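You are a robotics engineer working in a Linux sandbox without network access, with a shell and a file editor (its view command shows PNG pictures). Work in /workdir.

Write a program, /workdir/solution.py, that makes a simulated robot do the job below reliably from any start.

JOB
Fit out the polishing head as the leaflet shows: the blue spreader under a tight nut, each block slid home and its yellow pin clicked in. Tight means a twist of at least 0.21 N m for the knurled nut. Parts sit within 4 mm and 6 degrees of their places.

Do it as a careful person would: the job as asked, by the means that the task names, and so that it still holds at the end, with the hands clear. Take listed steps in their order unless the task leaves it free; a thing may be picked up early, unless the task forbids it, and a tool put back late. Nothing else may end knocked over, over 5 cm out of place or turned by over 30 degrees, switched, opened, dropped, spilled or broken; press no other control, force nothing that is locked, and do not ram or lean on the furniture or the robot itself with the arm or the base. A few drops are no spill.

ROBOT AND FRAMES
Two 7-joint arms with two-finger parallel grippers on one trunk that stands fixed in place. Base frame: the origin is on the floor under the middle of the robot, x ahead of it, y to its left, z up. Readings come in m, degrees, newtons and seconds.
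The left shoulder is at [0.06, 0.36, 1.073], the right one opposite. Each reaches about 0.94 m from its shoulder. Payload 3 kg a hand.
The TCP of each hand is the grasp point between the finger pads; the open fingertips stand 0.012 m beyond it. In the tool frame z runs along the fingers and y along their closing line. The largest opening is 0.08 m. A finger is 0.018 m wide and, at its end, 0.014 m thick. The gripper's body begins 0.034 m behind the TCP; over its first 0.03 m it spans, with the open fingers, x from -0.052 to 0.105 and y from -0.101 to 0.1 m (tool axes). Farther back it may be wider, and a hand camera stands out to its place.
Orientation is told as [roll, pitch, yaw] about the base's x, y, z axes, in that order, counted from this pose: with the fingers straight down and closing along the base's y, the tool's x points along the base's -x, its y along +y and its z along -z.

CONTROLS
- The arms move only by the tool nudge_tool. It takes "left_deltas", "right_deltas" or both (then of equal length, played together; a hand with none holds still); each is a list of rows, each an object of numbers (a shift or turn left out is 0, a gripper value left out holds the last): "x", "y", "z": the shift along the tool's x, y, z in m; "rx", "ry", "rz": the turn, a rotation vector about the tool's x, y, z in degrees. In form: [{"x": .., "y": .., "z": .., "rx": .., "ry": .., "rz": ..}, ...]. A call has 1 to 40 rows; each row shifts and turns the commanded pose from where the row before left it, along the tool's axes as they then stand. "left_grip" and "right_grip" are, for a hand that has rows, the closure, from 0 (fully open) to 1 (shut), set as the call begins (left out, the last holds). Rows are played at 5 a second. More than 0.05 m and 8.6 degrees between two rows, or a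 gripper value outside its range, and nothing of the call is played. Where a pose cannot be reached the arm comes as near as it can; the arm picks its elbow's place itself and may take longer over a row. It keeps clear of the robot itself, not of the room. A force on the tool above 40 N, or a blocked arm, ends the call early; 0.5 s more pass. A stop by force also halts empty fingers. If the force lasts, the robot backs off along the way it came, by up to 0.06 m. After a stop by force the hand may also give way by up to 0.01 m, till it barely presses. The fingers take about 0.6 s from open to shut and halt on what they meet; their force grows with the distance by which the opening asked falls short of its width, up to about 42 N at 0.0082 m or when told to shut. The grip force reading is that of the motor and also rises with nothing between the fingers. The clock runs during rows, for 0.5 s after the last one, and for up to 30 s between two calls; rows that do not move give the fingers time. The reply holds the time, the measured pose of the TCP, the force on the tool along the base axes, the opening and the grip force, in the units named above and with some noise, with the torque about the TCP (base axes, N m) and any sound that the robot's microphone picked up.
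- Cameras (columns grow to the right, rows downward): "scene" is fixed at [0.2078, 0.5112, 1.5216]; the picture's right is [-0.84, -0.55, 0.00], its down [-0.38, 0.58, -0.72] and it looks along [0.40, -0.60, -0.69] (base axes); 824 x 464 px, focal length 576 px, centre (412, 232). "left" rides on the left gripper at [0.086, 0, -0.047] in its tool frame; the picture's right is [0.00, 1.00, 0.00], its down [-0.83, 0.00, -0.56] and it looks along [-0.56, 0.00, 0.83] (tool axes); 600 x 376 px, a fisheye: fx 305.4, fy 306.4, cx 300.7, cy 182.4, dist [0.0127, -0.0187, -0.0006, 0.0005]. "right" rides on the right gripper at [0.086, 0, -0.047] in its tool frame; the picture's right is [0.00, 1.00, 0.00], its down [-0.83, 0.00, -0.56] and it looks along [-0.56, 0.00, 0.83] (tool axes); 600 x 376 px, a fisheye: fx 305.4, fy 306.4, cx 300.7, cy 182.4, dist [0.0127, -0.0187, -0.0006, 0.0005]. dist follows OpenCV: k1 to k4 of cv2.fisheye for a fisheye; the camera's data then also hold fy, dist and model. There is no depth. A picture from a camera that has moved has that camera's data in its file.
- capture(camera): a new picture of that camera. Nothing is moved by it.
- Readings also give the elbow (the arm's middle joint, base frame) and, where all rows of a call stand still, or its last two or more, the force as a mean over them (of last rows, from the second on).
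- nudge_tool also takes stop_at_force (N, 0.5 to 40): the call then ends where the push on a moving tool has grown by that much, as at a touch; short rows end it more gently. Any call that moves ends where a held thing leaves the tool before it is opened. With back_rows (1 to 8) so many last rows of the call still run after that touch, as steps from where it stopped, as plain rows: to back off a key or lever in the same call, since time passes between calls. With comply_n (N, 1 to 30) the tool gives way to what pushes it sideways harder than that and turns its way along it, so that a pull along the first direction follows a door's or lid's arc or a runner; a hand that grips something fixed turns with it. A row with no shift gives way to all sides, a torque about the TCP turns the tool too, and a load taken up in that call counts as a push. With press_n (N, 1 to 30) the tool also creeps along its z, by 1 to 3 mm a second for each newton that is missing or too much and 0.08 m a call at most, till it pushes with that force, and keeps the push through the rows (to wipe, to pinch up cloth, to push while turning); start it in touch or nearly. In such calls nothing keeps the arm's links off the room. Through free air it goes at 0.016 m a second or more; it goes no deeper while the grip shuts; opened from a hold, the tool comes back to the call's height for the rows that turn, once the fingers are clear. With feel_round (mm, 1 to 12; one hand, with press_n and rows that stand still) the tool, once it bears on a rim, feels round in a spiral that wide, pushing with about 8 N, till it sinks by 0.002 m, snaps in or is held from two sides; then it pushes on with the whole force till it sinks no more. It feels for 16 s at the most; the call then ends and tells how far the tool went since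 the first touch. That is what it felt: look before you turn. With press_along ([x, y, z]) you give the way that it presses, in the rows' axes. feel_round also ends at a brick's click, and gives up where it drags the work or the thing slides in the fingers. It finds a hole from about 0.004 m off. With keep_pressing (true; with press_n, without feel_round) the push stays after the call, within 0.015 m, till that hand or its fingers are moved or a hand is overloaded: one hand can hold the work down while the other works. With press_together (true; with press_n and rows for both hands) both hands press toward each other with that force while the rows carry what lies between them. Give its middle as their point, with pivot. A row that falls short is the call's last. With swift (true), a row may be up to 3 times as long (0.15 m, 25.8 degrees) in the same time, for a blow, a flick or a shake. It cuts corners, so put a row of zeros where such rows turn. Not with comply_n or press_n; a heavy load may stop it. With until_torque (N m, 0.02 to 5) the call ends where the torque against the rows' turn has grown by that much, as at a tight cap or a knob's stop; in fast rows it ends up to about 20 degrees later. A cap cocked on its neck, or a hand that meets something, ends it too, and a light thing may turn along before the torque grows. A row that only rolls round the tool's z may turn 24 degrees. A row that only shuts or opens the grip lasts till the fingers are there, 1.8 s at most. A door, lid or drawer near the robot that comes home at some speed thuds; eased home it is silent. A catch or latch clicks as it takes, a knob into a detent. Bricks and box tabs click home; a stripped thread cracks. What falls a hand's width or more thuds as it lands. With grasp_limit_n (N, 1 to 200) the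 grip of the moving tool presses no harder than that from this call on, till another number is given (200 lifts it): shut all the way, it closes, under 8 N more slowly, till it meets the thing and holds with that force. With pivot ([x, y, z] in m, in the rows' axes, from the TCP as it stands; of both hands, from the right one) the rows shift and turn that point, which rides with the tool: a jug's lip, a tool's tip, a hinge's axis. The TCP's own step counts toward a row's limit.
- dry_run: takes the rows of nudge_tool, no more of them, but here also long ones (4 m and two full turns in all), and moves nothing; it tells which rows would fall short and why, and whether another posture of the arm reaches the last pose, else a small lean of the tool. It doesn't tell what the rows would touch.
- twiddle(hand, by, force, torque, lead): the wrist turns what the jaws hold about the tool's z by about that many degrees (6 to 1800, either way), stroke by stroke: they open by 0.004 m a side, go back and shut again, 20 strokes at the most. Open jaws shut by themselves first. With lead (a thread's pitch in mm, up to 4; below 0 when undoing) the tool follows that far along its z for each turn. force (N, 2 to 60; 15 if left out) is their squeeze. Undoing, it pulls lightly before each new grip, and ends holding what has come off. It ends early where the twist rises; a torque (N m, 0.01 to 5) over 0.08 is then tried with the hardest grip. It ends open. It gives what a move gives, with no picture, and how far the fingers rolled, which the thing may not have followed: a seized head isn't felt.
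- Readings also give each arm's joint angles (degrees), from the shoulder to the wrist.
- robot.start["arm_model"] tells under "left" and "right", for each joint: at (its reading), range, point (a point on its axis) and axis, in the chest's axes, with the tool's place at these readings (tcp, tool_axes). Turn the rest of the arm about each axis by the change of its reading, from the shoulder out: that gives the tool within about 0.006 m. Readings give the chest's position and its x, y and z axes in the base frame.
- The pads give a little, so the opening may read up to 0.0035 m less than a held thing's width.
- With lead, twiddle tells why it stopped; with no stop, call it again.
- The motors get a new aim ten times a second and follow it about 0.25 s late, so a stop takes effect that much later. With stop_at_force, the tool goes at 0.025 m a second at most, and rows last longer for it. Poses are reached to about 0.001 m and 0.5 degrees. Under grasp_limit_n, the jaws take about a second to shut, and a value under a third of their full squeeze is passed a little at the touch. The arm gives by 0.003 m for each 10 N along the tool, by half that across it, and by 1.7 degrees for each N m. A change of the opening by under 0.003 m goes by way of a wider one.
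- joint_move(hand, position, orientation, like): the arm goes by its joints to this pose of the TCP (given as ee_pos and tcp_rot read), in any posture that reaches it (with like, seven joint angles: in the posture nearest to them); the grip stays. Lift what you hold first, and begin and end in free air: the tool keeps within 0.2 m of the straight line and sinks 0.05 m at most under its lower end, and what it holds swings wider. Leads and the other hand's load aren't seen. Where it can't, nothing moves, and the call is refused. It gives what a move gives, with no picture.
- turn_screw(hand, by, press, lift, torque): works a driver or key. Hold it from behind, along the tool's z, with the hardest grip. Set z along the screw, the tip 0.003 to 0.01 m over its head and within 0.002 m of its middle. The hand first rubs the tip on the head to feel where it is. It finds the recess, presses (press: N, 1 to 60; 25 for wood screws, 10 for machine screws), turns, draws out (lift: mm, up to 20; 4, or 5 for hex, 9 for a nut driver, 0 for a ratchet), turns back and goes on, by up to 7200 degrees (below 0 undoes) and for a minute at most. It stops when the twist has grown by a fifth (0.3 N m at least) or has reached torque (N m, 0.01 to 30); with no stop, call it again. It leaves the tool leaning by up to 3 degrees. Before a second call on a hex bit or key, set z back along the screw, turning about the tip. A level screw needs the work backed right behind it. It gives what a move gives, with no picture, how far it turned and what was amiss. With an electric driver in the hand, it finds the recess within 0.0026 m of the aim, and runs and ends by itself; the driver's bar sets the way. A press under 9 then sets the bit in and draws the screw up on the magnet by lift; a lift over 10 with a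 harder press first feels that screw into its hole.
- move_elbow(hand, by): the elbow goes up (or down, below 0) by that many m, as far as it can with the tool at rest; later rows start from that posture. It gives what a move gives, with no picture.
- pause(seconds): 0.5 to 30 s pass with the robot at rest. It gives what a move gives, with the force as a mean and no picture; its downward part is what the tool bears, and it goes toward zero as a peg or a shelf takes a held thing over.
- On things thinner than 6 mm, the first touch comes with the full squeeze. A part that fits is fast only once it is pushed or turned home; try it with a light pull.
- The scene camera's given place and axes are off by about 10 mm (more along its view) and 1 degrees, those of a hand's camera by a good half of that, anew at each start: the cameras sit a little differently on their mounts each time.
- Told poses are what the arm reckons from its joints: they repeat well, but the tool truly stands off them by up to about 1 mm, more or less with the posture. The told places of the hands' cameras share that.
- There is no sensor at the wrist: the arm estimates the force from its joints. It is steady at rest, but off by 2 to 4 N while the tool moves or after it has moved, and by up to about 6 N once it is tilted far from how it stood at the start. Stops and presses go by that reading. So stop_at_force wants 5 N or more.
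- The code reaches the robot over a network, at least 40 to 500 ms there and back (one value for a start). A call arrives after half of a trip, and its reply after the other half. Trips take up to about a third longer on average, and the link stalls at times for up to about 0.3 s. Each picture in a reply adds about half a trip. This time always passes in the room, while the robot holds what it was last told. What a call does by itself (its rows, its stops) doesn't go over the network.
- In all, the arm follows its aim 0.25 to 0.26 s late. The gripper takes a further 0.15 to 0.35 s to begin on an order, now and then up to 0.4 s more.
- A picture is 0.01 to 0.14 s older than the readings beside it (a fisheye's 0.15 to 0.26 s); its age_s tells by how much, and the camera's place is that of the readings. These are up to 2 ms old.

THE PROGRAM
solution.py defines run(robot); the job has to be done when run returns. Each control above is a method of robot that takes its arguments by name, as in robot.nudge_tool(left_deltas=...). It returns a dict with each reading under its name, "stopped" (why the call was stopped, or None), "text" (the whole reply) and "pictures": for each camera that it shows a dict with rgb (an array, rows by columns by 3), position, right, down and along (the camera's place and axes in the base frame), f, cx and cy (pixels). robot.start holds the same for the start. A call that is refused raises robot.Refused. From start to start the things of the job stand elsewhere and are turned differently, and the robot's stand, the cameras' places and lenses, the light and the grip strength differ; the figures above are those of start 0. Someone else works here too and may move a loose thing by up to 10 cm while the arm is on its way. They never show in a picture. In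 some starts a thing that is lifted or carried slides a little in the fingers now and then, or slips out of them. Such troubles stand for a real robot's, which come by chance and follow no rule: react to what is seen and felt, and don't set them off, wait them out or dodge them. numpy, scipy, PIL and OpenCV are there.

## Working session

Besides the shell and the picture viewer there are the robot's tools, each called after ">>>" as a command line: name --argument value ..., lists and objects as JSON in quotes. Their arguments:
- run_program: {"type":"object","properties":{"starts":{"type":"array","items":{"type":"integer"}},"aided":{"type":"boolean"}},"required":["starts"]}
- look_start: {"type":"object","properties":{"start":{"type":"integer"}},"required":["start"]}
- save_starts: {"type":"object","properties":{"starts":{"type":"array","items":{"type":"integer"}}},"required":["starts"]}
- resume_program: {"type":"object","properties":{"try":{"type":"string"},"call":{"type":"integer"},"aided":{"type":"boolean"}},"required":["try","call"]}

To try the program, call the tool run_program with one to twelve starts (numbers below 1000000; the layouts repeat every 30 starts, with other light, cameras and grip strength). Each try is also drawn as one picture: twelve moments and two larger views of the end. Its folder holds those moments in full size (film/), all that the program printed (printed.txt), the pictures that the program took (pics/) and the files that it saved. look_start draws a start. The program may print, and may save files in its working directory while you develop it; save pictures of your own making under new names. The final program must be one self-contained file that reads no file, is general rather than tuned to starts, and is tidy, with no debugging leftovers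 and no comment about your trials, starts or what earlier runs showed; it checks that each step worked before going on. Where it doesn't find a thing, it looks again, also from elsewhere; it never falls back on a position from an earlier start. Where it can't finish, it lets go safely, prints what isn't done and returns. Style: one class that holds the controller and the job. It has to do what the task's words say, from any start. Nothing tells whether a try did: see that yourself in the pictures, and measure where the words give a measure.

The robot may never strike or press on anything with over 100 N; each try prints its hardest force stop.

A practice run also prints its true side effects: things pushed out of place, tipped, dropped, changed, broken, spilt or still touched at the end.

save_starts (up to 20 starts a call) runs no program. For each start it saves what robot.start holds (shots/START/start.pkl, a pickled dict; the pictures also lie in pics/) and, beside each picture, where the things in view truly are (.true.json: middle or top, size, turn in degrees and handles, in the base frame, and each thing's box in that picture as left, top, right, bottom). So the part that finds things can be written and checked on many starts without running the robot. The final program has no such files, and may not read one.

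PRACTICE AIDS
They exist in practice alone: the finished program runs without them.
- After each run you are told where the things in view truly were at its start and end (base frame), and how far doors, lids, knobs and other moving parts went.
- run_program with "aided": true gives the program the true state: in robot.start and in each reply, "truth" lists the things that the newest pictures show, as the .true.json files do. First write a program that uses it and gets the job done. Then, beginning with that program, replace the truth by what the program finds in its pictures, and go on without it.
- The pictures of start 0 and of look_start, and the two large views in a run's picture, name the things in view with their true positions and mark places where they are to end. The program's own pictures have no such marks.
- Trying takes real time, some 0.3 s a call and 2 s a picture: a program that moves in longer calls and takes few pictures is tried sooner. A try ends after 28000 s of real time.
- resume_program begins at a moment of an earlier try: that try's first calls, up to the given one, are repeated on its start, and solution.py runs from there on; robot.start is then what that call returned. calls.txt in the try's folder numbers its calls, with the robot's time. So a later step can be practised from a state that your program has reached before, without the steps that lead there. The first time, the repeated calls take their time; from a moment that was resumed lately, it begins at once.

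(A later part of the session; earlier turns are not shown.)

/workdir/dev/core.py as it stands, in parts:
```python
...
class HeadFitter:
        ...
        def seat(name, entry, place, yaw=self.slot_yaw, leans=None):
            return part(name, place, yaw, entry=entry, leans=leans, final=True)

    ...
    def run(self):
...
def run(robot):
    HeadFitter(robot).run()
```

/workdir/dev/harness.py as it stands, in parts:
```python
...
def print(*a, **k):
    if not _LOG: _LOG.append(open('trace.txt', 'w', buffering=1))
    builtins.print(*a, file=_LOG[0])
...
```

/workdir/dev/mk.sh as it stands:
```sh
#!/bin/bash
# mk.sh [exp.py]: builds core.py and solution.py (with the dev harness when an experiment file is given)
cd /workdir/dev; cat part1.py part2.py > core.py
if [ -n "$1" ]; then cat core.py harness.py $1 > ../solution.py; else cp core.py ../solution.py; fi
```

```bash
cd /workdir/dev && sed -n 440,865p part2.py
```

```text
                cost += 40 * (1 - min(room / 0.006, 1.0)) ** 2
                if not is_seat and cost < best[0]:
                    cost += 30 * self.hidden(raised(poses[0], HOVER), spot, columns) ** 2
                best = min(best, (cost, yaw), key=lambda pair: pair[0])
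        return best

    def plan(self, things, seat, without=None, limit=np.inf):
        """The best way of taking one of the things and setting it on a seat with one hand, or None."""
        def rated(spot, columns, *more):
            key = (hand, grasp.lean, grasp.offset, grasp.width, grasp.turn, *spot.place, spot.yaw, spot.tilt, *more)
            if key not in self.ratings:
                self.ratings[key] = self.best_yaw(hand, grasp, spot, columns)
            return self.ratings[key]

        best = None
        at_seat = self.columns(self.others(without) if without else self.loose + self.fitted, self.clutter)
        for thing in things:
            at_thing = self.columns(self.others(without or thing), self.clutter)
            for grasp, hand in product(grasps(thing, seat), HANDS):
                cost = grasp.cost + 3 * (np.linalg.norm(self.tcp(hand) - self.arm[hand].rest) < 0.02)
                if cost >= limit or (thing.tilt and cost + rated(thing, at_thing, grasp.sweep)[0] >= limit):
                    continue
                placing, place_yaw = rated(seat, at_seat)
                if cost + placing < limit:
                    picking, pick_yaw = rated(thing, at_thing, grasp.sweep)
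                    if cost + placing + picking < limit:
                        limit = cost + placing + picking
                        best = changed(grasp, hand=hand, cost=limit, thing=thing, seat=seat,
                                       pick_yaw=pick_yaw, place_yaw=place_yaw)
        return best

    def bench_seats(self, thing):
        """Free places on the bench for a thing, the roomiest and handiest first.

        A tilted pin is to lie flat there. Another tilted thing is raised so far that it falls upright.
        """
        tilt = 90 if thing.name == "pin" and 0 < thing.tilt < 180 else max(0, thing.tilt - 65)
        low, high = extent_of(changed(thing, tilt=tilt))
        columns = self.columns(self.others(thing), self.clutter)
        ground = cv2.convexHull(np.array(self.firm_ground, np.float32))
        spots = level_grid(np.arange(-0.3, 0.0, 0.02), np.arange(-0.2, 0.45, 0.02), 0.0).reshape(-1, 3)
        spots = np.array([p for p in spots + self.head - DISC_HEIGHT * UP
                          if cv2.pointPolygonTest(ground, (float(p[0]), float(p[1])), True) > -0.005])
        room = gaps(spots, columns).min(1) - np.hypot(*(high - low)[:2]) / 2
        order = np.argsort(0.1 * np.hypot(spots[:, 0] - 0.55, spots[:, 1]) - np.minimum(room, 0.075 if tilt else 0.035))
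        yaws = range(0, 360, 45) if tilt else range(0, 180, 45) if thing.name == "block" else [0]
        seats = []
        for i, yaw in product(order[room[order] > 0.005][:12], yaws):
            place = spots[i] - turned(yaw) @ np.r_[(low + high)[:2] / 2, low[2]]
            seats.append(part(thing.name, place, yaw, tilt, thing.spin * bool(tilt), entry=[place], leans=None, final=False))
        return seats

    def plan_among(self, thing, seats, without=None, limit=np.inf):
        """The best way of taking a thing to any of the seats, or None."""
        best = None
        for seat in seats:
            best = self.plan([thing], seat, without, best.cost - 10 if best else limit) or best
        return best

    def plan_by_bench(self, thing, seats, limit=np.inf):
        """A way to a free place on the bench from which the thing can go on to one of the seats, or None."""
        for stop in self.bench_seats(thing):
            there = part(stop.name, stop.place, stop.yaw, 90 * (stop.name == "pin" and stop.tilt > 0))
            first = self.plan([thing], stop, limit=limit)
            if first and self.plan_among(there, seats, thing, limit):
                return first
        return None

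    def plan_for(self, seats):
        """The next move towards the open seats of a kind. What has gone astray is cleared up first."""
        things, self.ratings = [thing for thing in self.loose if thing.name == seats[0].name], {}
        for thing in filter(self.is_astray, things):
            straight = thing.name == "pin" and thing.tilt in (0, 90)
            for limit in (60, np.inf):
                plan = (straight and self.plan_among(thing, seats, thing, limit)
                        or (thing.place[2] > self.bench + 0.003 or thing.tilt) and self.plan_by_bench(thing, seats, limit))
                if plan:
                    return plan
        things = [thing for thing in things if not self.is_astray(thing)]
        best = self.plan(things, seats[0])
        for thing in things:
            if thing.name != "pin" and (best is None or best.cost > 70):
                first = self.plan_by_bench(thing, seats[:1], best.cost - 20 if best else np.inf)
                if first:
                    return first
        if best is None:
            raise RuntimeError(f"no {seats[0].name} could be found and brought to its place")
        return best

    # ---- handling

    def pick(self, plan):
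        """Takes the planned thing; tells whether it was still as planned for."""
        hand, thing, opening = plan.hand, plan.thing, 0.08 if plan.sweep else plan.width + 0.012
        self.last_seen = thing.place
        self.use(hand)
        pose = holding(plan, thing, plan.pick_yaw, plan.sweep)
        room = self.clearance(pose, opening, self.columns(self.others(thing)))
        hover = HOVER if self.hidden(raised(pose, HOVER), thing, self.columns(self.others(thing))) < 0.5 else 0.12
        self.travel(hand, *raised(pose, hover), opening=opening)
        above = self.among(self.look(hand), thing)
        seen = measure([above], thing)
        self.forget(thing)
        if seen.score > 0.45:
            self.loose.append(seen)
        self.take_stock(above)
        if thing.name == "spreader" and seen.score > 0.45 and not thing.tilt and seen.star < 0.02:
            raise RuntimeError("the spreader lies upside down")
        period = 360.0 if thing.tilt else KINDS[thing.name].period
        turn = wrap(seen.yaw - thing.yaw, period) if period else 0.0
        if seen.score <= 0.45 or flat_distance(seen.place, thing.place) > 0.008 or abs(turn) > 15:
            return False
        pose = holding(plan, seen, plan.pick_yaw + turn, plan.sweep)
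        if self.clearance(pose, opening, self.columns(self.others(seen))) < min(room - 0.002, 0.0):
            return False
        self.glide(hand, raised(pose, 0.035))
        self.feel(hand, raised(pose, 0.002), force=7.0, step=0.005)
        if self.tcp(hand)[2] - pose[0][2] > 0.005:
            raise RuntimeError(f"the fingers met something on their way down to the {thing.name}")
        near = self.among(self.look(hand), seen)
        if exposure(near, seen) > 0.6:
            closer = measure([above, near], seen, free_height=True)
            if closer.score < 0.3:
                raise RuntimeError(f"the {thing.name} is not between the fingers")
            if thing.name != "pin":
                seen = changed(closer, place=np.r_[closer.place[:2], max(closer.place[2], seen.place[2])])
        self.settle(hand, holding(plan, seen, pose[1], plan.sweep))
        if abs(self.grip(hand, 0.0) - plan.width + 0.001) > 0.003:
            raise RuntimeError(f"the fingers missed the {thing.name}")
        self.forget(*[other for other in self.loose if is_same(other, seen)])
        seen.place = seen.place + plan.sweep * heading(pose[1] + 90)
        self.held, plan.thing, plan.pick_yaw = plan, seen, pose[1]
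        gripped = self.look(hand)
        plan.in_hand = (seen.place - self.tcp(hand)) @ self.axes(hand) * [1, 0, 1] - [0, plan.offset[1], 0]
        plan.sag = sag(gripped, self.held_part(plan, seen, plan.pick_yaw))
        self.lift(plan)
        return True

    def lift(self, plan):
        """Lifts the held part, first drawing it out from under the rim of the disc or the lips of the rails."""
        thing, (tcp, yaw, lean) = plan.thing, self.pose(plan.hand)
        column = np.array(columns_of(thing)[0])
        outward = heading(bearing(column[:3] - self.head))
        extent = np.abs(outward @ turned(thing.yaw))[:2] @ (column[3:5] - column[5]) + column[5]
        clear = 0.0
        if thing.place[2] < self.head[2] - 0.02 and (thing.name != "pin" or self.is_astray(thing)):
            clear, tcp = DISC_RADIUS + extent + 0.003, tcp + 0.003 * UP
        elif thing.name == "block" and thing.place[2] < self.head[2] + 0.003:
            clear = BLOCK_ENTRY
        tcp = tcp + max(0.0, clear - flat_distance(column, self.head)) * outward
        self.glide(plan.hand, (tcp, yaw, lean), (tcp + 0.02 * UP, yaw, lean), step=0.005)

    def held_part(self, plan, spot, yaw):
        """The part in the hand, while the tool is turned as it would be to hold it at a spot with that yaw."""
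        place = self.tcp(plan.hand) + self.axes(plan.hand) @ plan.in_hand
        return part(spot.name, place, plan.thing.yaw + yaw - plan.pick_yaw, spot.tilt, plan.thing.spin)

    def bring(self, plan, spot, yaw, height):
        """Carries the held part to a height over a spot; gives the pose that would set it there."""
        hand = plan.hand
        pose = holding(plan, spot, yaw)
        self.travel(hand, *raised(pose, height + 0.012))
        view = self.look(hand)
        if not self.holds(plan):
            raise RuntimeError(f"the {spot.name} has left the fingers")
        slid = sag(view, self.held_part(plan, spot, yaw)) - plan.sag
        if slid > 0.004:
            plan.in_hand = plan.in_hand - slid * UP @ self.axes(hand)
        tcp = spot.place - tool_axes(*pose[1:]) @ plan.in_hand
        if flat_distance(spot.place, self.head) < DISC_RADIUS:
            tcp += self.head_error(hand, view, spot.place)
        self.settle(hand, raised((tcp, *pose[1:]), height))
        return tcp, *pose[1:]

    def press(self, hand, force, **options):
        """Pushes straight down with a force."""
        down = [float(value) for value in -UP @ self.axes(hand)]
        self.play(hand, [{}] * 5, press_n=force, press_along=down, **options)

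    def release(self, plan):
        self.grip(plan.hand, plan.width + 0.006)
        self.held = None
        self.rise(plan.hand, 0.04)

    def set_down(self, plan, spot, yaw):
        """Sets the held part on the bench, or back where it was taken from."""
        hand = plan.hand
        pose = self.bring(plan, spot, yaw, 0.016)
        self.feel(hand, raised(pose, -0.003))
        if spot.name == "pin" and not self.is_astray(spot) and self.tcp(hand)[2] - pose[0][2] > 0.006:
            self.press(hand, 8.0, feel_round=5.0)
        self.release(plan)
        self.last_seen = spot.place
        self.take_stock(self.look(hand))

    def fit_spreader(self, plan):
        hand = plan.hand
        pose = self.bring(plan, plan.seat, plan.place_yaw, STUD_TOP - HUB_TOP + 0.004)
        self.feel(hand, raised(pose, -0.003))
        if self.tcp(hand)[2] - pose[0][2] > 0.012:
            self.press(hand, 8.0, feel_round=4.0)
        if self.tcp(hand)[2] - pose[0][2] > 0.012:
            raise RuntimeError("the spreader did not go over the stud")
        self.release(plan)

    def roll(self, hand, angle, step, lead=0.0, shift=np.zeros(3), **options):
        """Turns the tool clockwise about its own axis, following a thread; tells how far it got."""
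        before, count = self.pose(hand)[1], int(max(1, np.ceil(abs(angle) / step)))
        rows = [dict(zip("xyz", map(float, shift @ self.axes(hand))))] if shift.any() else []
        self.play(hand, rows + [{"rz": angle / count, "z": lead * angle / 360 / count}] * count, **options)
        return before - self.pose(hand)[1]

    def regrip_nut(self, plan, tcp, yaw, opening):
        """Opens the fingers, turns back to a yaw and takes the nut again."""
        hand = plan.hand
        self.grip(hand, plan.width + 0.01)
        self.held = None
        self.roll(hand, self.pose(hand)[1] - yaw, 24, shift=tcp - self.tcp(hand))
        self.grip(hand, opening)
        if not self.holds(plan):
            raise RuntimeError("the nut is not on the stud")

    def tighten(self, plan, tcp, yaw):
        """Turns the nut slowly with the hardest grip; tells whether it withstood the torque twice running."""
        for angle in (60.0, 24.0):
            self.regrip_nut(plan, tcp, yaw, 0.0)
            self.roll(plan.hand, angle, 3, THREAD_PITCH, until_torque=NUT_TORQUE)
            if "torque" not in (self.state["stopped"] or ""):
                return False
            self.roll(plan.hand, 12.0, 3)
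        return True

    def fit_nut(self, plan):
        hand = plan.hand
        pose = self.bring(plan, plan.seat, plan.place_yaw, THREAD_LENGTH + 0.005)
        if self.feel(hand, raised(pose, 0.003), step=0.002):
            raise RuntimeError("the nut missed the stud")
        self.play(hand, [{"z": 0.001}])
        tcp = np.r_[pose[0][:2], plan.seat.place[2] + 0.019]
        middle, wound = self.middle_yaw(hand, tcp), 0.0
        for _ in range(16):
            stroke = self.pose(hand)[1] - middle + NUT_STROKE / 2
            wound += self.roll(hand, stroke, 20, THREAD_PITCH, until_torque=0.3)
            nearly_home = wound * THREAD_PITCH / 360 > 0.85 * THREAD_LENGTH
            if (self.state["stopped"] or nearly_home) and self.tighten(plan, tcp, middle + 30):
                self.release(plan)
                return
            self.regrip_nut(plan, tcp, middle + NUT_STROKE / 2, plan.width - 0.006)
        raise RuntimeError("the nut did not come tight")

    def fit_block(self, plan):
        hand, (entry, home) = plan.hand, plan.seat.entry
        tcp, yaw, lean = self.bring(plan, changed(plan.seat, place=entry), plan.place_yaw, RAIL_TOP + 0.003)
        self.feel(hand, (tcp - 0.003 * UP, yaw, lean))
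        inward = (home - entry) / np.linalg.norm(home - entry)
        for force in (14.0, 20.0, 26.0):
            self.grip(hand, plan.width + 0.004)
            self.grip(hand, 0.0)
            goal = np.r_[(tcp + home - entry)[:2], self.tcp(hand)[2] - 0.0007]
            self.feel(hand, (goal + 0.006 * inward, yaw, lean), force=force)
            if (goal - self.tcp(hand)) @ inward < 0.003:
                self.release(plan)
                return
            self.feel(hand, (self.tcp(hand) - 0.004 * inward, yaw, lean), force=20.0)
        self.feel(hand, (goal + entry - home, yaw, lean), force=30.0)
        raise RuntimeError("the block did not slide home")

    def fit_pin(self, plan):
        hand = plan.hand
        tcp, yaw, lean = self.bring(plan, plan.seat, plan.place_yaw, PIN_SHANK + 0.004)
        free = self.clearance((tcp, yaw, lean), plan.width, self.columns(self.fitted)) > 0.0005
        for shift in (0.0, 0.004, -0.004):
            pose = (tcp + shift * heading(yaw), yaw, lean)
            if shift:
                self.rise(hand, 0.005)
                self.glide(hand, raised(pose, self.tcp(hand)[2] - tcp[2]))
            self.feel(hand, raised(pose, 0.002), step=0.002)
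            touch = self.tcp(hand)[2]
            self.press(hand, 20.0 if free else 8.0, feel_round=3.0)
            clicked = self.heard_click()
            if clicked or self.tcp(hand)[2] < max(touch - 0.004, tcp[2] + PIN_SHANK - 0.004):
                self.release(plan)
                if not clicked:
                    self.press_pin(hand, plan.seat, yaw, lean)
                return
        raise RuntimeError("the pin did not find its hole")

    def press_pin(self, hand, seat, yaw, lean):
        """Presses a pin that stands in its hole home with the shut fingertips."""
        self.grip(hand, 0.0)
        fingertip = tool_axes(yaw, lean) @ [-0.009 * np.clip(lean / 10, -1, 1), 0, 0.012]
        pose = (seat.place + self.head_for[hand] - self.head + 0.036 * UP - fingertip, yaw, lean)
        self.settle(hand, raised(pose, 0.014))
        self.feel(hand, pose, step=0.002)
        self.press(hand, 20.0)
        home = self.heard_click() or self.tcp(hand)[2] < pose[0][2] + 0.002
        self.rise(hand, 0.04)
        self.grip(hand, 0.05)
        if not home:
            raise RuntimeError("the pin did not click in")

    def heard_click(self):
        return "snap" in str(self.state.get("heard"))

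    # ---- the job

    def seats(self):
        """The places on the head, in the order of the leaflet; of blocks and pins, the farthest first."""
        def seat(name, entry, place, yaw=self.slot_yaw, leans=None):
            return part(name, place, yaw, entry=entry, leans=leans, final=True)

        hub = self.head + HUB_TOP * UP
        nut = hub + 0.009 * UP
        upright = next(([0] if lean == 0 else [lean, -lean] for lean in range(0, 9) for hand in HANDS
                        if self.slack(hand, nut + 0.016 * UP, self.azimuth(hand, nut), -lean) > 0.005), [0])
        seats = [seat("spreader", [hub], hub), seat("nut", [nut], nut, leans=upright)]
        slots = sorted(self.slot_yaw + 90.0 * np.arange(4),
                       key=lambda yaw: -flat_distance(self.head + HOLE_ORBIT * heading(yaw), self.arm["right"].shoulder))
        for yaw in slots:
            entry, home = (self.head + radius * heading(yaw) for radius in (BLOCK_ENTRY, BLOCK_HOME))
            seats.append(seat("block", [entry, home], home, yaw))
        for yaw in slots:
            hole = self.head + HOLE_ORBIT * heading(yaw)
            seats.append(seat("pin", [hole - 0.006 * UP], hole - PIN_SHANK * UP, yaw))
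        return seats

    def holds(self, plan):
        return abs(self.state[plan.hand + "_grip_width"] - plan.width + 0.001) < 0.004

    def recover(self, plan):
        """Puts back what is still held, takes the hand up, and marks the pose at which it went wrong."""
        hand = plan.hand
        self.unsettled.add(plan.thing.name)
        self.last_seen = self.tcp(hand)
        if not self.held or self.holds(plan):
            at_seat = flat_distance(self.tcp(hand), plan.seat.place) < flat_distance(self.tcp(hand), plan.thing.place)
            self.failed.append((hand, plan.seat.place, plan.place_yaw) if at_seat else (hand, plan.thing.place, plan.pick_yaw))
        try:
            if self.held and self.holds(plan):
                self.rise(hand, 0.02)
                self.set_down(plan, plan.thing, plan.pick_yaw)
        except (RuntimeError, self.robot.Refused) as trouble:
            print("Trouble:", trouble)
        self.held = None
        self.grip(hand, min(0.08, self.state[hand + "_grip_width"] + 0.008))
        self.move(hand, raised(self.pose(hand), max(0.0, self.bench + 0.14 - self.tcp(hand)[2])), step=0.012)

    def shows_seated(self, hand, view, seat):
        """Whether a view shows the part on a seat."""
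        view = self.among(view, seat)
        place = seat.place + self.head_error(hand, view, seat.place)
        seen = measure([view], changed(seat, place=place))
        askew = seat.name == "block" and abs(wrap(seen.yaw - seat.yaw, 180.0)) > 6
        return seen.score > 0.45 and flat_distance(seen.place, place) < 0.004 and not askew

    def is_seated(self, hand, view, seat):
        """Whether the part is on a seat; where the view leaves a doubt, the hand looks again from elsewhere."""
        return self.shows_seated(hand, view, seat) or any(
            self.shows_seated(hand, self.look_at(hand, self.head, turn, lean, 0.2), seat)
            for turn, lean in ((0, 15), (90, 10), (170, 8)))

    def fit(self, seats):
        """Fits a part on one of the open seats of its kind, starting afresh after any trouble."""
        fitters = {"spreader": self.fit_spreader, "nut": self.fit_nut, "block": self.fit_block, "pin": self.fit_pin}
        for _ in range(12):
            plan = self.plan_for(seats)
            try:
                if self.pick(plan):
                    if plan.seat.final:
                        fitters[plan.seat.name](plan)
                        if not self.is_seated(plan.hand, self.look(plan.hand), plan.seat):
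                            raise RuntimeError(f"the {plan.seat.name} is not in its place")
                        self.fitted.append(plan.seat)
                        return
                    self.set_down(plan, plan.seat, plan.place_yaw)
            except (RuntimeError, self.robot.Refused) as trouble:
                print("Trouble:", trouble)
                self.recover(plan)
            self.survey()
        raise RuntimeError(f"the {seats[0].name} could not be fitted")

    def open_seats(self, seats):
        return [seat for seat in seats if not any(seat is done for done in self.fitted)]

    def inspect(self):
        """Looks over the head and strikes out the parts that are no longer in their places."""
        hand, view = self.nearer_hand(self.head), self.look_down(self.head)
        self.fitted = [seat for seat in self.fitted if self.is_seated(hand, view, seat)]
        self.last_seen = self.head

    def fit_out(self):
        self.find_head()
        for hand in HANDS:
            self.calibrate(hand)
        self.survey()
        self.firm_ground = [thing.place[:2] for thing in self.loose] + [self.head[:2]]
        self.unsettled = {"pin", *self.missing()}
        seats = self.seats()
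        for _ in range(3):
            self.survey()
            while todo := self.open_seats(seats):
                self.fit([seat for seat in todo if seat.name == todo[0].name])
            self.inspect()
            if not self.open_seats(seats):
                return

    def withdraw(self, hand):
        try:
            self.park(hand)
        except (RuntimeError, self.robot.Refused) as trouble:
            print("Trouble:", trouble)

    def run(self):
        try:
            self.fit_out()
        except (RuntimeError, self.robot.Refused) as trouble:
            print("Giving up:", trouble)
        for hand in sorted(HANDS, key=lambda hand: -flat_distance(self.tcp(hand), self.arm[hand].rest)):
            self.withdraw(hand)
        names = [seat.name for seat in self.fitted]
        undone = [f"{count - names.count(name)} x {name}" for name, count in COUNTS.items() if names.count(name) < count]
        print("Not fitted: " + ", ".join(undone) if undone else "The polishing head is fitted out.")


def run(robot):
    HeadFitter(robot).run()
```

```bash
cd /workdir/dev && cat > /tmp/e.py <<'EOF'
s=open('harness.py').read()
print(len(s))
EOF
python3 /tmp/e.py; cat harness.py | tail -5; echo ------; cat exp2.py | head -40; cat tr.sh w.sh ms.py
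```

```text
1886
                print(f"  [{s.n}] {name[:5]} {h[0]} {str(o).replace(chr(39),'').replace('right_','').replace('left_','')} t{r['time']} {r[h+'_ee_pos']} {r[h+'_tcp_rot']} F{r[h+'_contact_force']} Tz{r[h+'_torque'][2]} w{r[h+'_grip_width']} q{[round(q) for q in r[h+'_joint angles']]} e{[round(q,2) for q in r[h+'_elbow']]}", ('STOP:' + r['stopped'][:110]) if r['stopped'] else '', extra or '')
            return r
        return call
    def save(s, **extra):
        pickle.dump(s.log, open('log.pkl', 'wb')); pickle.dump(extra, open('extra.pkl', 'wb'))
------

def _show(x):
    if isinstance(x, Record):
        if hasattr(x, 'thing'): return f"<{x.thing.name}@{np.round(x.thing.place,4)} y{x.thing.yaw:.0f} t{x.thing.tilt:.0f} {x.hand} lean{x.lean:.0f} hold {x.shift:.3f},{x.height:.3f} sw{x.sweep:.3f} w{x.width} cost{x.cost:.0f} yaws {x.pick_yaw:.0f}>{x.place_yaw:.0f} seat {np.round(x.seat.place,4)} final={x.seat.final}>"
        if hasattr(x, 'rgb'): return 'view'
        if hasattr(x, 'entry'): return f"<seat {x.name} {np.round(x.place,4)}" + (f" s{x.score:.2f}>" if hasattr(x, 'score') else '>')
        if hasattr(x, 'score'): return f"<{x.name}@{np.round(x.place,4)} y{x.yaw:.1f} t{x.tilt:.0f} s{x.score:.2f}>"
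        return 'rec'
    if isinstance(x, np.ndarray): return str(np.round(x, 4))
    if isinstance(x, (tuple, list)): return '(' + ', '.join(map(_show, x)) + ')'
    if isinstance(x, float): return f'{x:.4f}'
    return str(x)
def _wrap(name):
    f = getattr(HeadFitter, name)
    def g(self, *a, **k):
        old = self.robot.tag; self.robot.tag = name
        if name in _LOUD: print(f'> {name}', *map(_show, a[:1]))
        try:
            r = f(self, *a, **k)
        except Exception as e:
            print(f'! {name}: {e!r}'); raise
        finally:
            self.robot.tag = old
        if r is not None: print(f'< {name} =', _show(r))
        return r
    setattr(HeadFitter, name, g)
_LOUD = ['find_head', 'calibrate', 'pick', 'set_down', 'fit_spreader', 'fit_nut', 'fit_block', 'fit_pin', 'recover', 'inspect', 'press_pin']
for _n in _LOUD + ['head_error', 'check', 'bring', 'survey', 'tighten', 'is_seated']:
    if hasattr(HeadFitter, _n): _wrap(_n)
_measure, _sag = measure, sag
def measure(views, guess, *a, **k):
    r = _measure(views, guess, *a, **k)
    import sys
    if sys._getframe(1).f_code.co_name in ('pick', 'is_seated'): print(f'    measure {_show(r)}')
    return r
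def sag(view, thing):
    r = _sag(view, thing); print(f'    sag {r:.4f}'); return r

def run(robot):
    import time
#!/bin/bash
# tr.sh RUN : troubles per start
for d in /workdir/runs/$1_*; do echo "== ${d##*/} $(grep -o 'cpu [0-9]*' $d/trace.txt)"; awk '/^  \[[0-9]+\]/{c=$1} /^Trouble|^FAILED|^Not done|pick = False|left the tool|passed its limit|blocked|heard.: \[?.(thud|crack)/{ if ($0 ~ /^  \[/) {match($0,/STOP:.*/); print "   ",c,substr($0,RSTART,120)} else if ($0 !~ /^!|Error/) print "   ",c,substr($0,1,130)}' $d/trace.txt; done
#!/bin/bash
# w.sh RUN START from to : trace window by call number
awk -v a=$3 -v b=$4 '/^  \[[0-9]+\]/{c=substr($1,2)+0} c>=a&&c<=b' /workdir/runs/$1_start$2/trace.txt | sed -e 's/ e\[[^]]*\]//' -e 's/; the commanded pose[^{]*//' -e 's/(.* hand): the force on the tool changed by as much as was asked/force/' -e 's/stopped in row/row/' -e 's/deltas: //' -e 's/nudge //' -e 's/, / /g' | cut -c1-${5:-220}
"""ms.py RUN "start:idx,idx start:idx" [cols] -> contact sheet over several starts"""
import sys,glob
from lib import *
ims,labels=[],[]
for item in sys.argv[2].split():
    st,ii=item.split(':'); L=pickle.load(open(f'/workdir/runs/{sys.argv[1]}_start{st}/log.pkl','rb'))
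    for i in ii.split(','):
        k=int(i) if i[0]!='c' else next(j for j,e in enumerate(L) if int(e['tag'].split()[0][1:])>=int(i[1:]))
        ims.append(L[k]['pic']['rgb']); labels.append(f"s{st} #{k} {L[k]['tag']}")
sheet(ims,int(sys.argv[3]) if len(sys.argv)>3 else 3,'/workdir/v/a.png',labels)
```

```bash
cd /workdir/dev && cat > wrap.py <<'EOF'

def _show(x):
    if isinstance(x, Record):
        if hasattr(x, 'thing'): return f"<{x.thing.name}@{np.round(x.thing.place,4)} y{x.thing.yaw:.0f} t{x.thing.tilt:.0f} {x.hand} lean{x.lean:.0f} off{np.round(x.offset,3)} turn{x.turn} way{x.way} sw{x.sweep:.3f} w{x.width} cost{x.cost:.0f} yaws {x.pick_yaw:.0f}>{x.place_yaw:.0f} seat {np.round(x.seat.place,4)} t{x.seat.tilt} final={x.seat.final}>"
        if hasattr(x, 'rgb'): return 'view'
        if hasattr(x, 'entry'): return f"<seat {x.name} {np.round(x.place,4)}" + (f" s{x.score:.2f}>" if hasattr(x, 'score') else '>')
        if hasattr(x, 'score'): return f"<{x.name}@{np.round(x.place,4)} y{x.yaw:.1f} t{x.tilt:.0f} s{x.score:.2f}>"
        return 'rec'
    if isinstance(x, np.ndarray): return str(np.round(x, 4))
    if isinstance(x, (tuple, list)): return '(' + ', '.join(map(_show, x)) + ')'
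    if isinstance(x, float): return f'{x:.4f}'
    return str(x)
def _wrap(name):
    f = getattr(HeadFitter, name)
    def g(self, *a, **k):
        old = self.robot.tag; self.robot.tag = name
        if name in _LOUD: print(f'> {name}', *map(_show, a[1:3] if name == 'examine' else a[:1]))
        try:
            r = f(self, *a, **k)
        except Exception as e:
            print(f'! {name}: {e!r}'); raise
        finally:
            self.robot.tag = old
        if r is not None: print(f'< {name} =', _show(r))
        return r
    setattr(HeadFitter, name, g)
_LOUD = ['find_head', 'calibrate', 'pick', 'set_down', 'fit_spreader', 'fit_nut', 'fit_block', 'fit_pin', 'recover', 'inspect', 'press_pin', 'examine']
for _n in _LOUD + ['bring', 'survey', 'tighten', 'is_seated']:
    if hasattr(HeadFitter, _n): _wrap(_n)
_measure, _sag, _locate = measure, sag, locate
def measure(views, guess, *a, **k):
    r = _measure(views, guess, *a, **k)
    import sys
    if sys._getframe(1).f_code.co_name in ('pick', 'shows_seated'): print(f'    measure {_show(r)}')
    return r
def sag(view, thing):
    r = _sag(view, thing); print(f'    sag {r:.4f}'); return r
def locate(*a):
    r = _locate(*a); print(f'    locate {_show(r)}'); return r
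EOF
python3 - <<'EOF'
s=open('exp2.py').read()
i=s.index('\ndef run(robot):')
open('exp2.py','w').write(s[i:])
EOF
sed -i 's/cat core.py harness.py \$1/cat core.py harness.py wrap.py $1/' mk.sh
sed -i "s/\/^Trouble|^FAILED|^Not done|/\/^Trouble|^Giving|^Not fitted|^Traceback|locate|/" tr.sh
./mk.sh exp5.py && python3 -c "import ast;ast.parse(open('/workdir/solution.py').read())" && cat exp2.py && cat tr.sh
```

```text
def run(robot):
    import time
    R = Logged(robot); f = HeadFitter(R); t0 = time.process_time()
    try:
        f.run()
    except Exception:
        traceback.print_exc(file=_LOG[0]); builtins.print(traceback.format_exc()[-300:])
    finally:
        print('head', f.head, f.slot_yaw, f.head_for, 'cpu', time.process_time() - t0)
        R.save(head=f.head, slot_yaw=f.slot_yaw, mount=f.mount, neutral=f.neutral, head_for=f.head_for)
#!/bin/bash
# tr.sh RUN : troubles per start
for d in /workdir/runs/$1_*; do echo "== ${d##*/} $(grep -o 'cpu [0-9]*' $d/trace.txt)"; awk '/^  \[[0-9]+\]/{c=$1} /^Trouble|^Giving|^Not fitted|^Traceback|locate|pick = False|left the tool|passed its limit|blocked|heard.: \[?.(thud|crack)/{ if ($0 ~ /^  \[/) {match($0,/STOP:.*/); print "   ",c,substr($0,RSTART,120)} else if ($0 !~ /^!|Error/) print "   ",c,substr($0,1,130)}' $d/trace.txt; done
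```

>>> run_program --starts '[90,91,92,93,96,100,105,107]' --aided true

```text
start 90: the program ran to its end; ended at 525 s after 255 calls; force stops 0; side effects: none; picture: runs/016_start90/film.png
truly, at the start (base frame, m): water spreader middle [0.583, 0.011, 0.724], turned 8.0 degrees; abrasive block middle [0.647, -0.314, 0.738], turned -108.0 degrees; abrasive block middle [0.602, -0.1, 0.738], turned 158.0 degrees; abrasive block middle [0.644, 0.259, 0.738], turned -104.0 degrees; abrasive block middle [0.68, 0.07, 0.738], turned -49.0 degrees; knurled nut middle [0.611, 0.17, 0.728], turned -10.0 degrees; locking pin middle [0.555, -0.185, 0.747], turned -98.0 degrees; locking pin middle [0.55, -0.225, 0.747], turned -98.0 degrees; locking pin middle [0.544, -0.264, 0.747], turned -98.0 degrees; locking pin middle [0.538, -0.304, 0.747], turned -98.0 degrees; pin rack middle [0.547, -0.244, 0.731], turned -98.0 degrees; laid stone strip middle [0.805, 0.157, 0.728], turned 44.0 degrees; laid stone strip middle [0.818, 0.209, 0.728], turned -46.0 degrees; laid stone strip middle [0.808, 0.262, 0.728], turned 44.0 degrees; laid stone strip middle [0.829, 0.157, 0.728], turned 44.0 degrees; laid stone strip middle [0.816, 0.104, 0.728], turned -46.0 degrees
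truly, at the end (base frame, m): water spreader middle [0.583, 0.011, 0.724], turned 8.0 degrees; abrasive block middle [0.786, -0.215, 0.782], turned -45.0 degrees; abrasive block middle [0.786, -0.134, 0.782], turned 45.0 degrees; abrasive block middle [0.704, -0.215, 0.782], turned 45.0 degrees; abrasive block middle [0.705, -0.134, 0.782], turned -45.0 degrees; knurled nut middle [0.611, 0.17, 0.728], turned -10.0 degrees; locking pin middle [0.577, -0.258, 0.738], turned 6.0 degrees; locking pin middle [0.748, -0.114, 0.774], turned -98.0 degrees; locking pin middle [0.74, -0.158, 0.777], turned -40.0 degrees; locking pin middle [0.812, -0.108, 0.769], turned 120.0 degrees; pin rack middle [0.547, -0.244, 0.731], turned -98.0 degrees
['b', 'b', 'b', 'b', 'p']

start 91: the program ran to its end; ended at 956 s after 478 calls; force stops 0; side effects: ph pin on the floor; picture: runs/016_start91/film.png
truly, at the start (base frame, m): water spreader middle [0.679, 0.221, 0.724], turned -12.0 degrees; abrasive block middle [0.644, -0.011, 0.738], turned -11.0 degrees; abrasive block middle [0.744, 0.071, 0.738], turned 19.0 degrees; abrasive block middle [0.598, 0.203, 0.738], turned -27.0 degrees; abrasive block middle [0.772, 0.157, 0.741], turned 141.0 degrees; knurled nut middle [0.773, 0.27, 0.728], turned 168.0 degrees; locking pin middle [0.627, -0.144, 0.747], turned -80.0 degrees; locking pin middle [0.634, -0.184, 0.747], turned -80.0 degrees; locking pin middle [0.641, -0.223, 0.747], turned -80.0 degrees; locking pin middle [0.649, -0.262, 0.747], turned -80.0 degrees; pin rack middle [0.638, -0.203, 0.731], turned -80.0 degrees; laid stone strip middle [0.855, 0.207, 0.728], turned 44.0 degrees; laid stone strip middle [0.858, 0.312, 0.728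], turned 44.0 degrees; laid stone strip middle [0.868, 0.259, 0.728], turned -46.0 degrees; laid stone strip middle [0.866, 0.154, 0.728], turned -46.0 degrees; laid stone strip middle [0.879, 0.206, 0.728], turned 44.0 degrees
truly, at the end (base frame, m): water spreader middle [0.679, 0.221, 0.724], turned -12.0 degrees; abrasive block middle [0.836, -0.166, 0.782], turned 135.0 degrees; abrasive block middle [0.755, -0.084, 0.782], turned 135.0 degrees; abrasive block middle [0.835, -0.084, 0.782], turned 45.0 degrees; abrasive block middle [0.754, -0.166, 0.782], turned 44.0 degrees; knurled nut middle [0.773, 0.27, 0.728], turned 168.0 degrees; locking pin middle [0.861, -0.059, 0.769], turned 120.0 degrees; locking pin middle [0.723, -0.107, 0.772], turned 36.0 degrees; locking pin middle [0.728, -0.059, 0.769], turned 121.0 degrees; pin rack middle [0.638, -0.203, 0.731], turned -80.0 degrees
['b', 'b', 'b', 'b', 'p', 'p']

start 92: the program ran to its end; ended at 815 s after 431 calls; force stops 0; side effects: none; picture: runs/016_start92/film.png
truly, at the start (base frame, m): water spreader middle [0.689, 0.108, 0.724], turned -23.0 degrees; abrasive block middle [0.558, 0.091, 0.738], turned 29.0 degrees; abrasive block middle [0.653, 0.353, 0.738], turned -89.0 degrees; abrasive block middle [0.552, 0.332, 0.738], turned 13.0 degrees; abrasive block middle [0.574, 0.219, 0.738], turned -20.0 degrees; knurled nut middle [0.502, 0.169, 0.728], turned -152.0 degrees; locking pin middle [0.494, -0.035, 0.747], turned -64.0 degrees; locking pin middle [0.511, -0.071, 0.747], turned -64.0 degrees; locking pin middle [0.529, -0.107, 0.747], turned -64.0 degrees; locking pin middle [0.546, -0.143, 0.747], turned -64.0 degrees; pin rack middle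 [0.52, -0.089, 0.731], turned -64.0 degrees; laid stone strip middle [0.755, 0.307, 0.728], turned 44.0 degrees; laid stone strip middle [0.758, 0.412, 0.728], turned 44.0 degrees; laid stone strip middle [0.768, 0.359, 0.728], turned -46.0 degrees; laid stone strip middle [0.779, 0.306, 0.728], turned 44.0 degrees; laid stone strip middle [0.781, 0.412, 0.728], turned 44.0 degrees
truly, at the end (base frame, m): water spreader middle [0.689, 0.108, 0.724], turned -23.0 degrees; abrasive block middle [0.735, -0.066, 0.782], turned 135.0 degrees; abrasive block middle [0.655, -0.066, 0.782], turned 45.0 degrees; abrasive block middle [0.655, 0.016, 0.782], turned -45.0 degrees; abrasive block middle [0.736, 0.015, 0.782], turned -135.0 degrees; knurled nut middle [0.502, 0.169, 0.728], turned -152.0 degrees; locking pin middle [0.628, 0.042, 0.769], turned 97.0 degrees; locking pin middle [0.591, 0.027, 0.738], turned -44.0 degrees; locking pin middle [0.622, -0.04, 0.772], turned -24.0 degrees; locking pin middle [0.546, -0.143, 0.747], turned -64.0 degrees; pin rack middle [0.52, -0.089, 0.731], turned -64.0 degrees
['b', 'b', 'b', 'b', 'p']

start 93: the program ran to its end; ended at 574 s after 284 calls; force stops 0; side effects: none; picture: runs/016_start93/film.png
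truly, at the start (base frame, m): water spreader middle [0.712, -0.1, 0.724], turned 25.0 degrees; abrasive block middle [0.662, -0.18, 0.738], turned -28.0 degrees; abrasive block middle [0.605, -0.042, 0.738], turned 0.0 degrees; abrasive block middle [0.621, 0.074, 0.738], turned 58.0 degrees; abrasive block middle [0.726, 0.143, 0.738], turned 31.0 degrees; knurled nut middle [0.731, 0.052, 0.728], turned 109.0 degrees; locking pin middle [0.647, -0.259, 0.747], turned -97.0 degrees; locking pin middle [0.642, -0.298, 0.747], turned -97.0 degrees; locking pin middle [0.637, -0.338, 0.747], turned -97.0 degrees; locking pin middle [0.632, -0.378, 0.747], turned -97.0 degrees; pin rack middle [0.639, -0.318, 0.731], turned -97.0 degrees; laid stone strip middle [0.855, 0.107, 0.728], turned 44.0 degrees; laid stone strip middle [0.868, 0.159, 0.728], turned -46.0 degrees; laid stone strip middle [0.858, 0.212, 0.728], turned 44.0 degrees; laid stone strip middle [0.879, 0.106, 0.728], turned 44.0 degrees; laid stone strip middle [0.866, 0.054, 0.728], turned -46.0 degrees
truly, at the end (base frame, m): water spreader middle [0.712, -0.1, 0.724], turned 25.0 degrees; abrasive block middle [0.755, -0.184, 0.782], turned -45.0 degrees; abrasive block middle [0.836, -0.266, 0.782], turned 135.0 degrees; abrasive block middle [0.835, -0.184, 0.782], turned -135.0 degrees; abrasive block middle [0.754, -0.266, 0.782], turned -135.0 degrees; knurled nut middle [0.731, 0.052, 0.728], turned 109.0 degrees; locking pin middle [0.813, -0.22, 0.777], turned 37.0 degrees; locking pin middle [0.861, -0.159, 0.769], turned 123.0 degrees; locking pin middle [0.792, -0.205, 0.777], turned -61.0 degrees; locking pin middle [0.729, -0.159, 0.769], turned -92.0 degrees; pin rack middle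 [0.639, -0.318, 0.731], turned -97.0 degrees
['b', 'b', 'b', 'b', 'p', 'p']

start 96: the program ran to its end; ended at 1107 s after 572 calls; force stops 2, the hardest at 48 N; side effects: none; picture: runs/016_start96/film.png
truly, at the start (base frame, m): water spreader middle [0.617, -0.03, 0.724], turned -4.0 degrees; abrasive block middle [0.562, 0.208, 0.738], turned 162.0 degrees; abrasive block middle [0.516, -0.113, 0.738], turned 170.0 degrees; abrasive block middle [0.521, 0.038, 0.738], turned 36.0 degrees; abrasive block middle [0.62, 0.081, 0.738], turned -124.0 degrees; knurled nut middle [0.613, -0.302, 0.728], turned 122.0 degrees; locking pin middle [0.522, -0.208, 0.747], turned -88.0 degrees; locking pin middle [0.523, -0.248, 0.747], turned -88.0 degrees; locking pin middle [0.524, -0.288, 0.747], turned -88.0 degrees; locking pin middle [0.526, -0.328, 0.747], turned -88.0 degrees; pin rack middle [0.524, -0.268, 0.731], turned -88.0 degrees; laid stone strip middle [0.753, 0.052, 0.728], turned 44.0 degrees; laid stone strip middle [0.755, 0.157, 0.728], turned 44.0 degrees; laid stone strip middle [0.766, 0.104, 0.728], turned -46.0 degrees; laid stone strip middle [0.777, 0.051, 0.728], turned 44.0 degrees; laid stone strip middle [0.779, 0.156, 0.728], turned 44.0 degrees
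truly, at the end (base frame, m): water spreader middle [0.617, -0.03, 0.724], turned -4.0 degrees; abrasive block middle [0.654, -0.216, 0.782], turned -135.0 degrees; abrasive block middle [0.655, -0.134, 0.782], turned 135.0 degrees; abrasive block middle [0.735, -0.134, 0.782], turned -135.0 degrees; abrasive block middle [0.736, -0.216, 0.782], turned -45.0 degrees; knurled nut middle [0.613, -0.302, 0.728], turned 122.0 degrees; locking pin middle [0.628, -0.108, 0.769], turned 31.0 degrees; locking pin middle [0.762, -0.242, 0.769], turned 40.0 degrees; locking pin middle [0.629, -0.242, 0.769], turned -140.0 degrees; pin rack middle [0.524, -0.27, 0.731], turned -88.0 degrees
['b', 'b', 'b', 'b', 'p', 'p', 'p', 'p']

start 100: the program ran to its end; ended at 729 s after 430 calls; force stops 0; side effects: none; picture: runs/016_start100/film.png
truly, at the start (base frame, m): water spreader middle [0.596, 0.11, 0.724], turned 56.0 degrees; abrasive block middle [0.46, 0.023, 0.738], turned -52.0 degrees; abrasive block middle [0.446, 0.118, 0.738], turned 40.0 degrees; abrasive block middle [0.536, 0.193, 0.738], turned 99.0 degrees; abrasive block middle [0.611, 0.195, 0.738], turned -68.0 degrees; knurled nut middle [0.52, 0.302, 0.728], turned -63.0 degrees; locking pin middle [0.48, -0.068, 0.747], turned -85.0 degrees; locking pin middle [0.483, -0.107, 0.747], turned -85.0 degrees; locking pin middle [0.486, -0.147, 0.747], turned -85.0 degrees; locking pin middle [0.489, -0.187, 0.747], turned -85.0 degrees; pin rack middle [0.485, -0.127, 0.731], turned -85.0 degrees; laid stone strip middle [0.705, 0.257, 0.728], turned 44.0 degrees; laid stone strip middle [0.703, 0.152, 0.728], turned 44.0 degrees; laid stone strip middle [0.716, 0.204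, 0.728], turned -46.0 degrees; laid stone strip middle [0.729, 0.256, 0.728], turned 44.0 degrees; laid stone strip middle [0.718, 0.309, 0.728], turned -46.0 degrees
truly, at the end (base frame, m): water spreader middle [0.596, 0.11, 0.724], turned 56.0 degrees; abrasive block middle [0.685, -0.034, 0.782], turned -135.0 degrees; abrasive block middle [0.686, -0.115, 0.782], turned 135.0 degrees; abrasive block middle [0.605, -0.034, 0.782], turned -45.0 degrees; abrasive block middle [0.604, -0.116, 0.782], turned 45.0 degrees; knurled nut middle [0.52, 0.302, 0.728], turned -63.0 degrees; locking pin middle [0.578, -0.009, 0.769], turned 69.0 degrees; locking pin middle [0.651, -0.062, 0.777], turned 35.0 degrees; locking pin middle [0.712, -0.009, 0.769], turned 178.0 degrees; locking pin middle [0.711, -0.141, 0.769], turned 29.0 degrees; pin rack middle [0.485, -0.127, 0.731], turned -85.0 degrees
['b', 'b', 'b', 'b', 'p', 'p', 'p']

start 105: the program ran to its end; ended at 859 s after 487 calls; force stops 1, the hardest at 44 N; side effects: ph pin on the floor; picture: runs/016_start105/film.png
truly, at the start (base frame, m): water spreader middle [0.535, 0.029, 0.724], turned -124.0 degrees; abrasive block middle [0.347, -0.166, 0.738], turned -75.0 degrees; abrasive block middle [0.327, 0.198, 0.738], turned 69.0 degrees; abrasive block middle [0.247, 0.249, 0.738], turned 114.0 degrees; abrasive block middle [0.28, 0.014, 0.738], turned 24.0 degrees; knurled nut middle [0.355, 0.285, 0.728], turned 37.0 degrees; locking pin middle [0.255, -0.075, 0.747], turned -100.0 degrees; locking pin middle [0.249, -0.114, 0.747], turned -100.0 degrees; locking pin middle [0.242, -0.154, 0.747], turned -100.0 degrees; locking pin middle [0.236, -0.193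, 0.747], turned -100.0 degrees; laid stone strip middle [0.577, 0.255, 0.728], turned 44.0 degrees; laid stone strip middle [0.553, 0.256, 0.728], turned 44.0 degrees; laid stone strip middle [0.601, 0.255, 0.728], turned 44.0 degrees; laid stone strip middle [0.566, 0.308, 0.728], turned -46.0 degrees; laid stone strip middle [0.59, 0.308, 0.728], turned -46.0 degrees; laid stone strip middle [0.529, 0.256, 0.728], turned 44.0 degrees
truly, at the end (base frame, m): water spreader middle [0.535, 0.029, 0.724], turned -124.0 degrees; abrasive block middle [0.405, -0.116, 0.782], turned -135.0 degrees; abrasive block middle [0.486, -0.035, 0.782], turned -135.0 degrees; abrasive block middle [0.486, -0.116, 0.782], turned 134.0 degrees; abrasive block middle [0.404, -0.034, 0.782], turned -45.0 degrees; knurled nut middle [0.355, 0.285, 0.728], turned 37.0 degrees; locking pin middle [0.323, -0.144, 0.738], turned 128.0 degrees; locking pin middle [0.512, -0.008, 0.769], turned -139.0 degrees; locking pin middle [0.19, -0.341, 0.008], turned 154.0 degrees; locking pin middle [0.512, -0.142, 0.769], turned -179.0 degrees; broken stone strip middle [0.483, 0.528, 0.724], turned -28.0 degrees; nail brush middle [0.595, 0.555, 0.737], turned -98.0 degrees; laid stone strip middle [0.521, 0.414, 0.728], turned -46.0 degrees; pin rack middle [0.246, -0.134, 0.731], turned -100.0 degrees; laid stone strip middle [0.545, 0.414, 0.728], turned -46.0 degrees; laid stone strip middle [0.568, 0.413, 0.728], turned -46.0 degrees
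['b', 'b', 'b', 'b', 'p', 'p']

start 107: the program ran to its end; ended at 705 s after 411 calls; force stops 0; side effects: none; picture: runs/016_start107/film.png
truly, at the start (base frame, m): water spreader middle [0.658, 0.093, 0.724], turned 141.0 degrees; abrasive block middle [0.41, 0.302, 0.738], turned -1.0 degrees; abrasive block middle [0.405, 0.171, 0.738], turned -17.0 degrees; abrasive block middle [0.547, 0.273, 0.738], turned -85.0 degrees; abrasive block middle [0.523, 0.18, 0.738], turned 161.0 degrees; knurled nut middle [0.45, 0.071, 0.728], turned -146.0 degrees; locking pin middle [0.411, -0.064, 0.747], turned -85.0 degrees; locking pin middle [0.415, -0.103, 0.747], turned -85.0 degrees; locking pin middle [0.419, -0.143, 0.747], turned -85.0 degrees; locking pin middle [0.422, -0.183, 0.747], turned -85.0 degrees; laid stone strip middle [0.668, 0.359, 0.728], turned -46.0 degrees; laid stone strip middle [0.658, 0.412, 0.728], turned 44.0 degrees; laid stone strip middle [0.655, 0.307, 0.728], turned 44.0 degrees; laid stone strip middle [0.681, 0.412, 0.728], turned 44.0 degrees; laid stone strip middle [0.692, 0.359, 0.728], turned -46.0 degrees; laid stone strip middle [0.679, 0.306, 0.728], turned 44.0 degrees
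truly, at the end (base frame, m): water spreader middle [0.658, 0.093, 0.724], turned 141.0 degrees; abrasive block middle [0.555, 0.016, 0.782], turned -45.0 degrees; abrasive block middle [0.554, -0.065, 0.782], turned 45.0 degrees; abrasive block middle [0.635, -0.066, 0.782], turned 135.0 degrees; abrasive block middle [0.635, 0.016, 0.782], turned 45.0 degrees; knurled nut middle [0.45, 0.071, 0.728], turned -146.0 degrees; locking pin middle [0.662, 0.042, 0.769], turned 132.0 degrees; locking pin middle [0.661, -0.092, 0.769], turned -10.0 degrees; locking pin middle [0.528, 0.041, 0.769], turned -159.0 degrees; locking pin middle [0.528, -0.092, 0.769], turned -29.0 degrees; pin rack middle [0.416, -0.123, 0.731], turned -85.0 degrees; broken stone strip middle [0.633, 0.578, 0.724], turned -28.0 degrees
['b', 'b', 'b', 'b', 'p', 'p', 'p', 'p']
```

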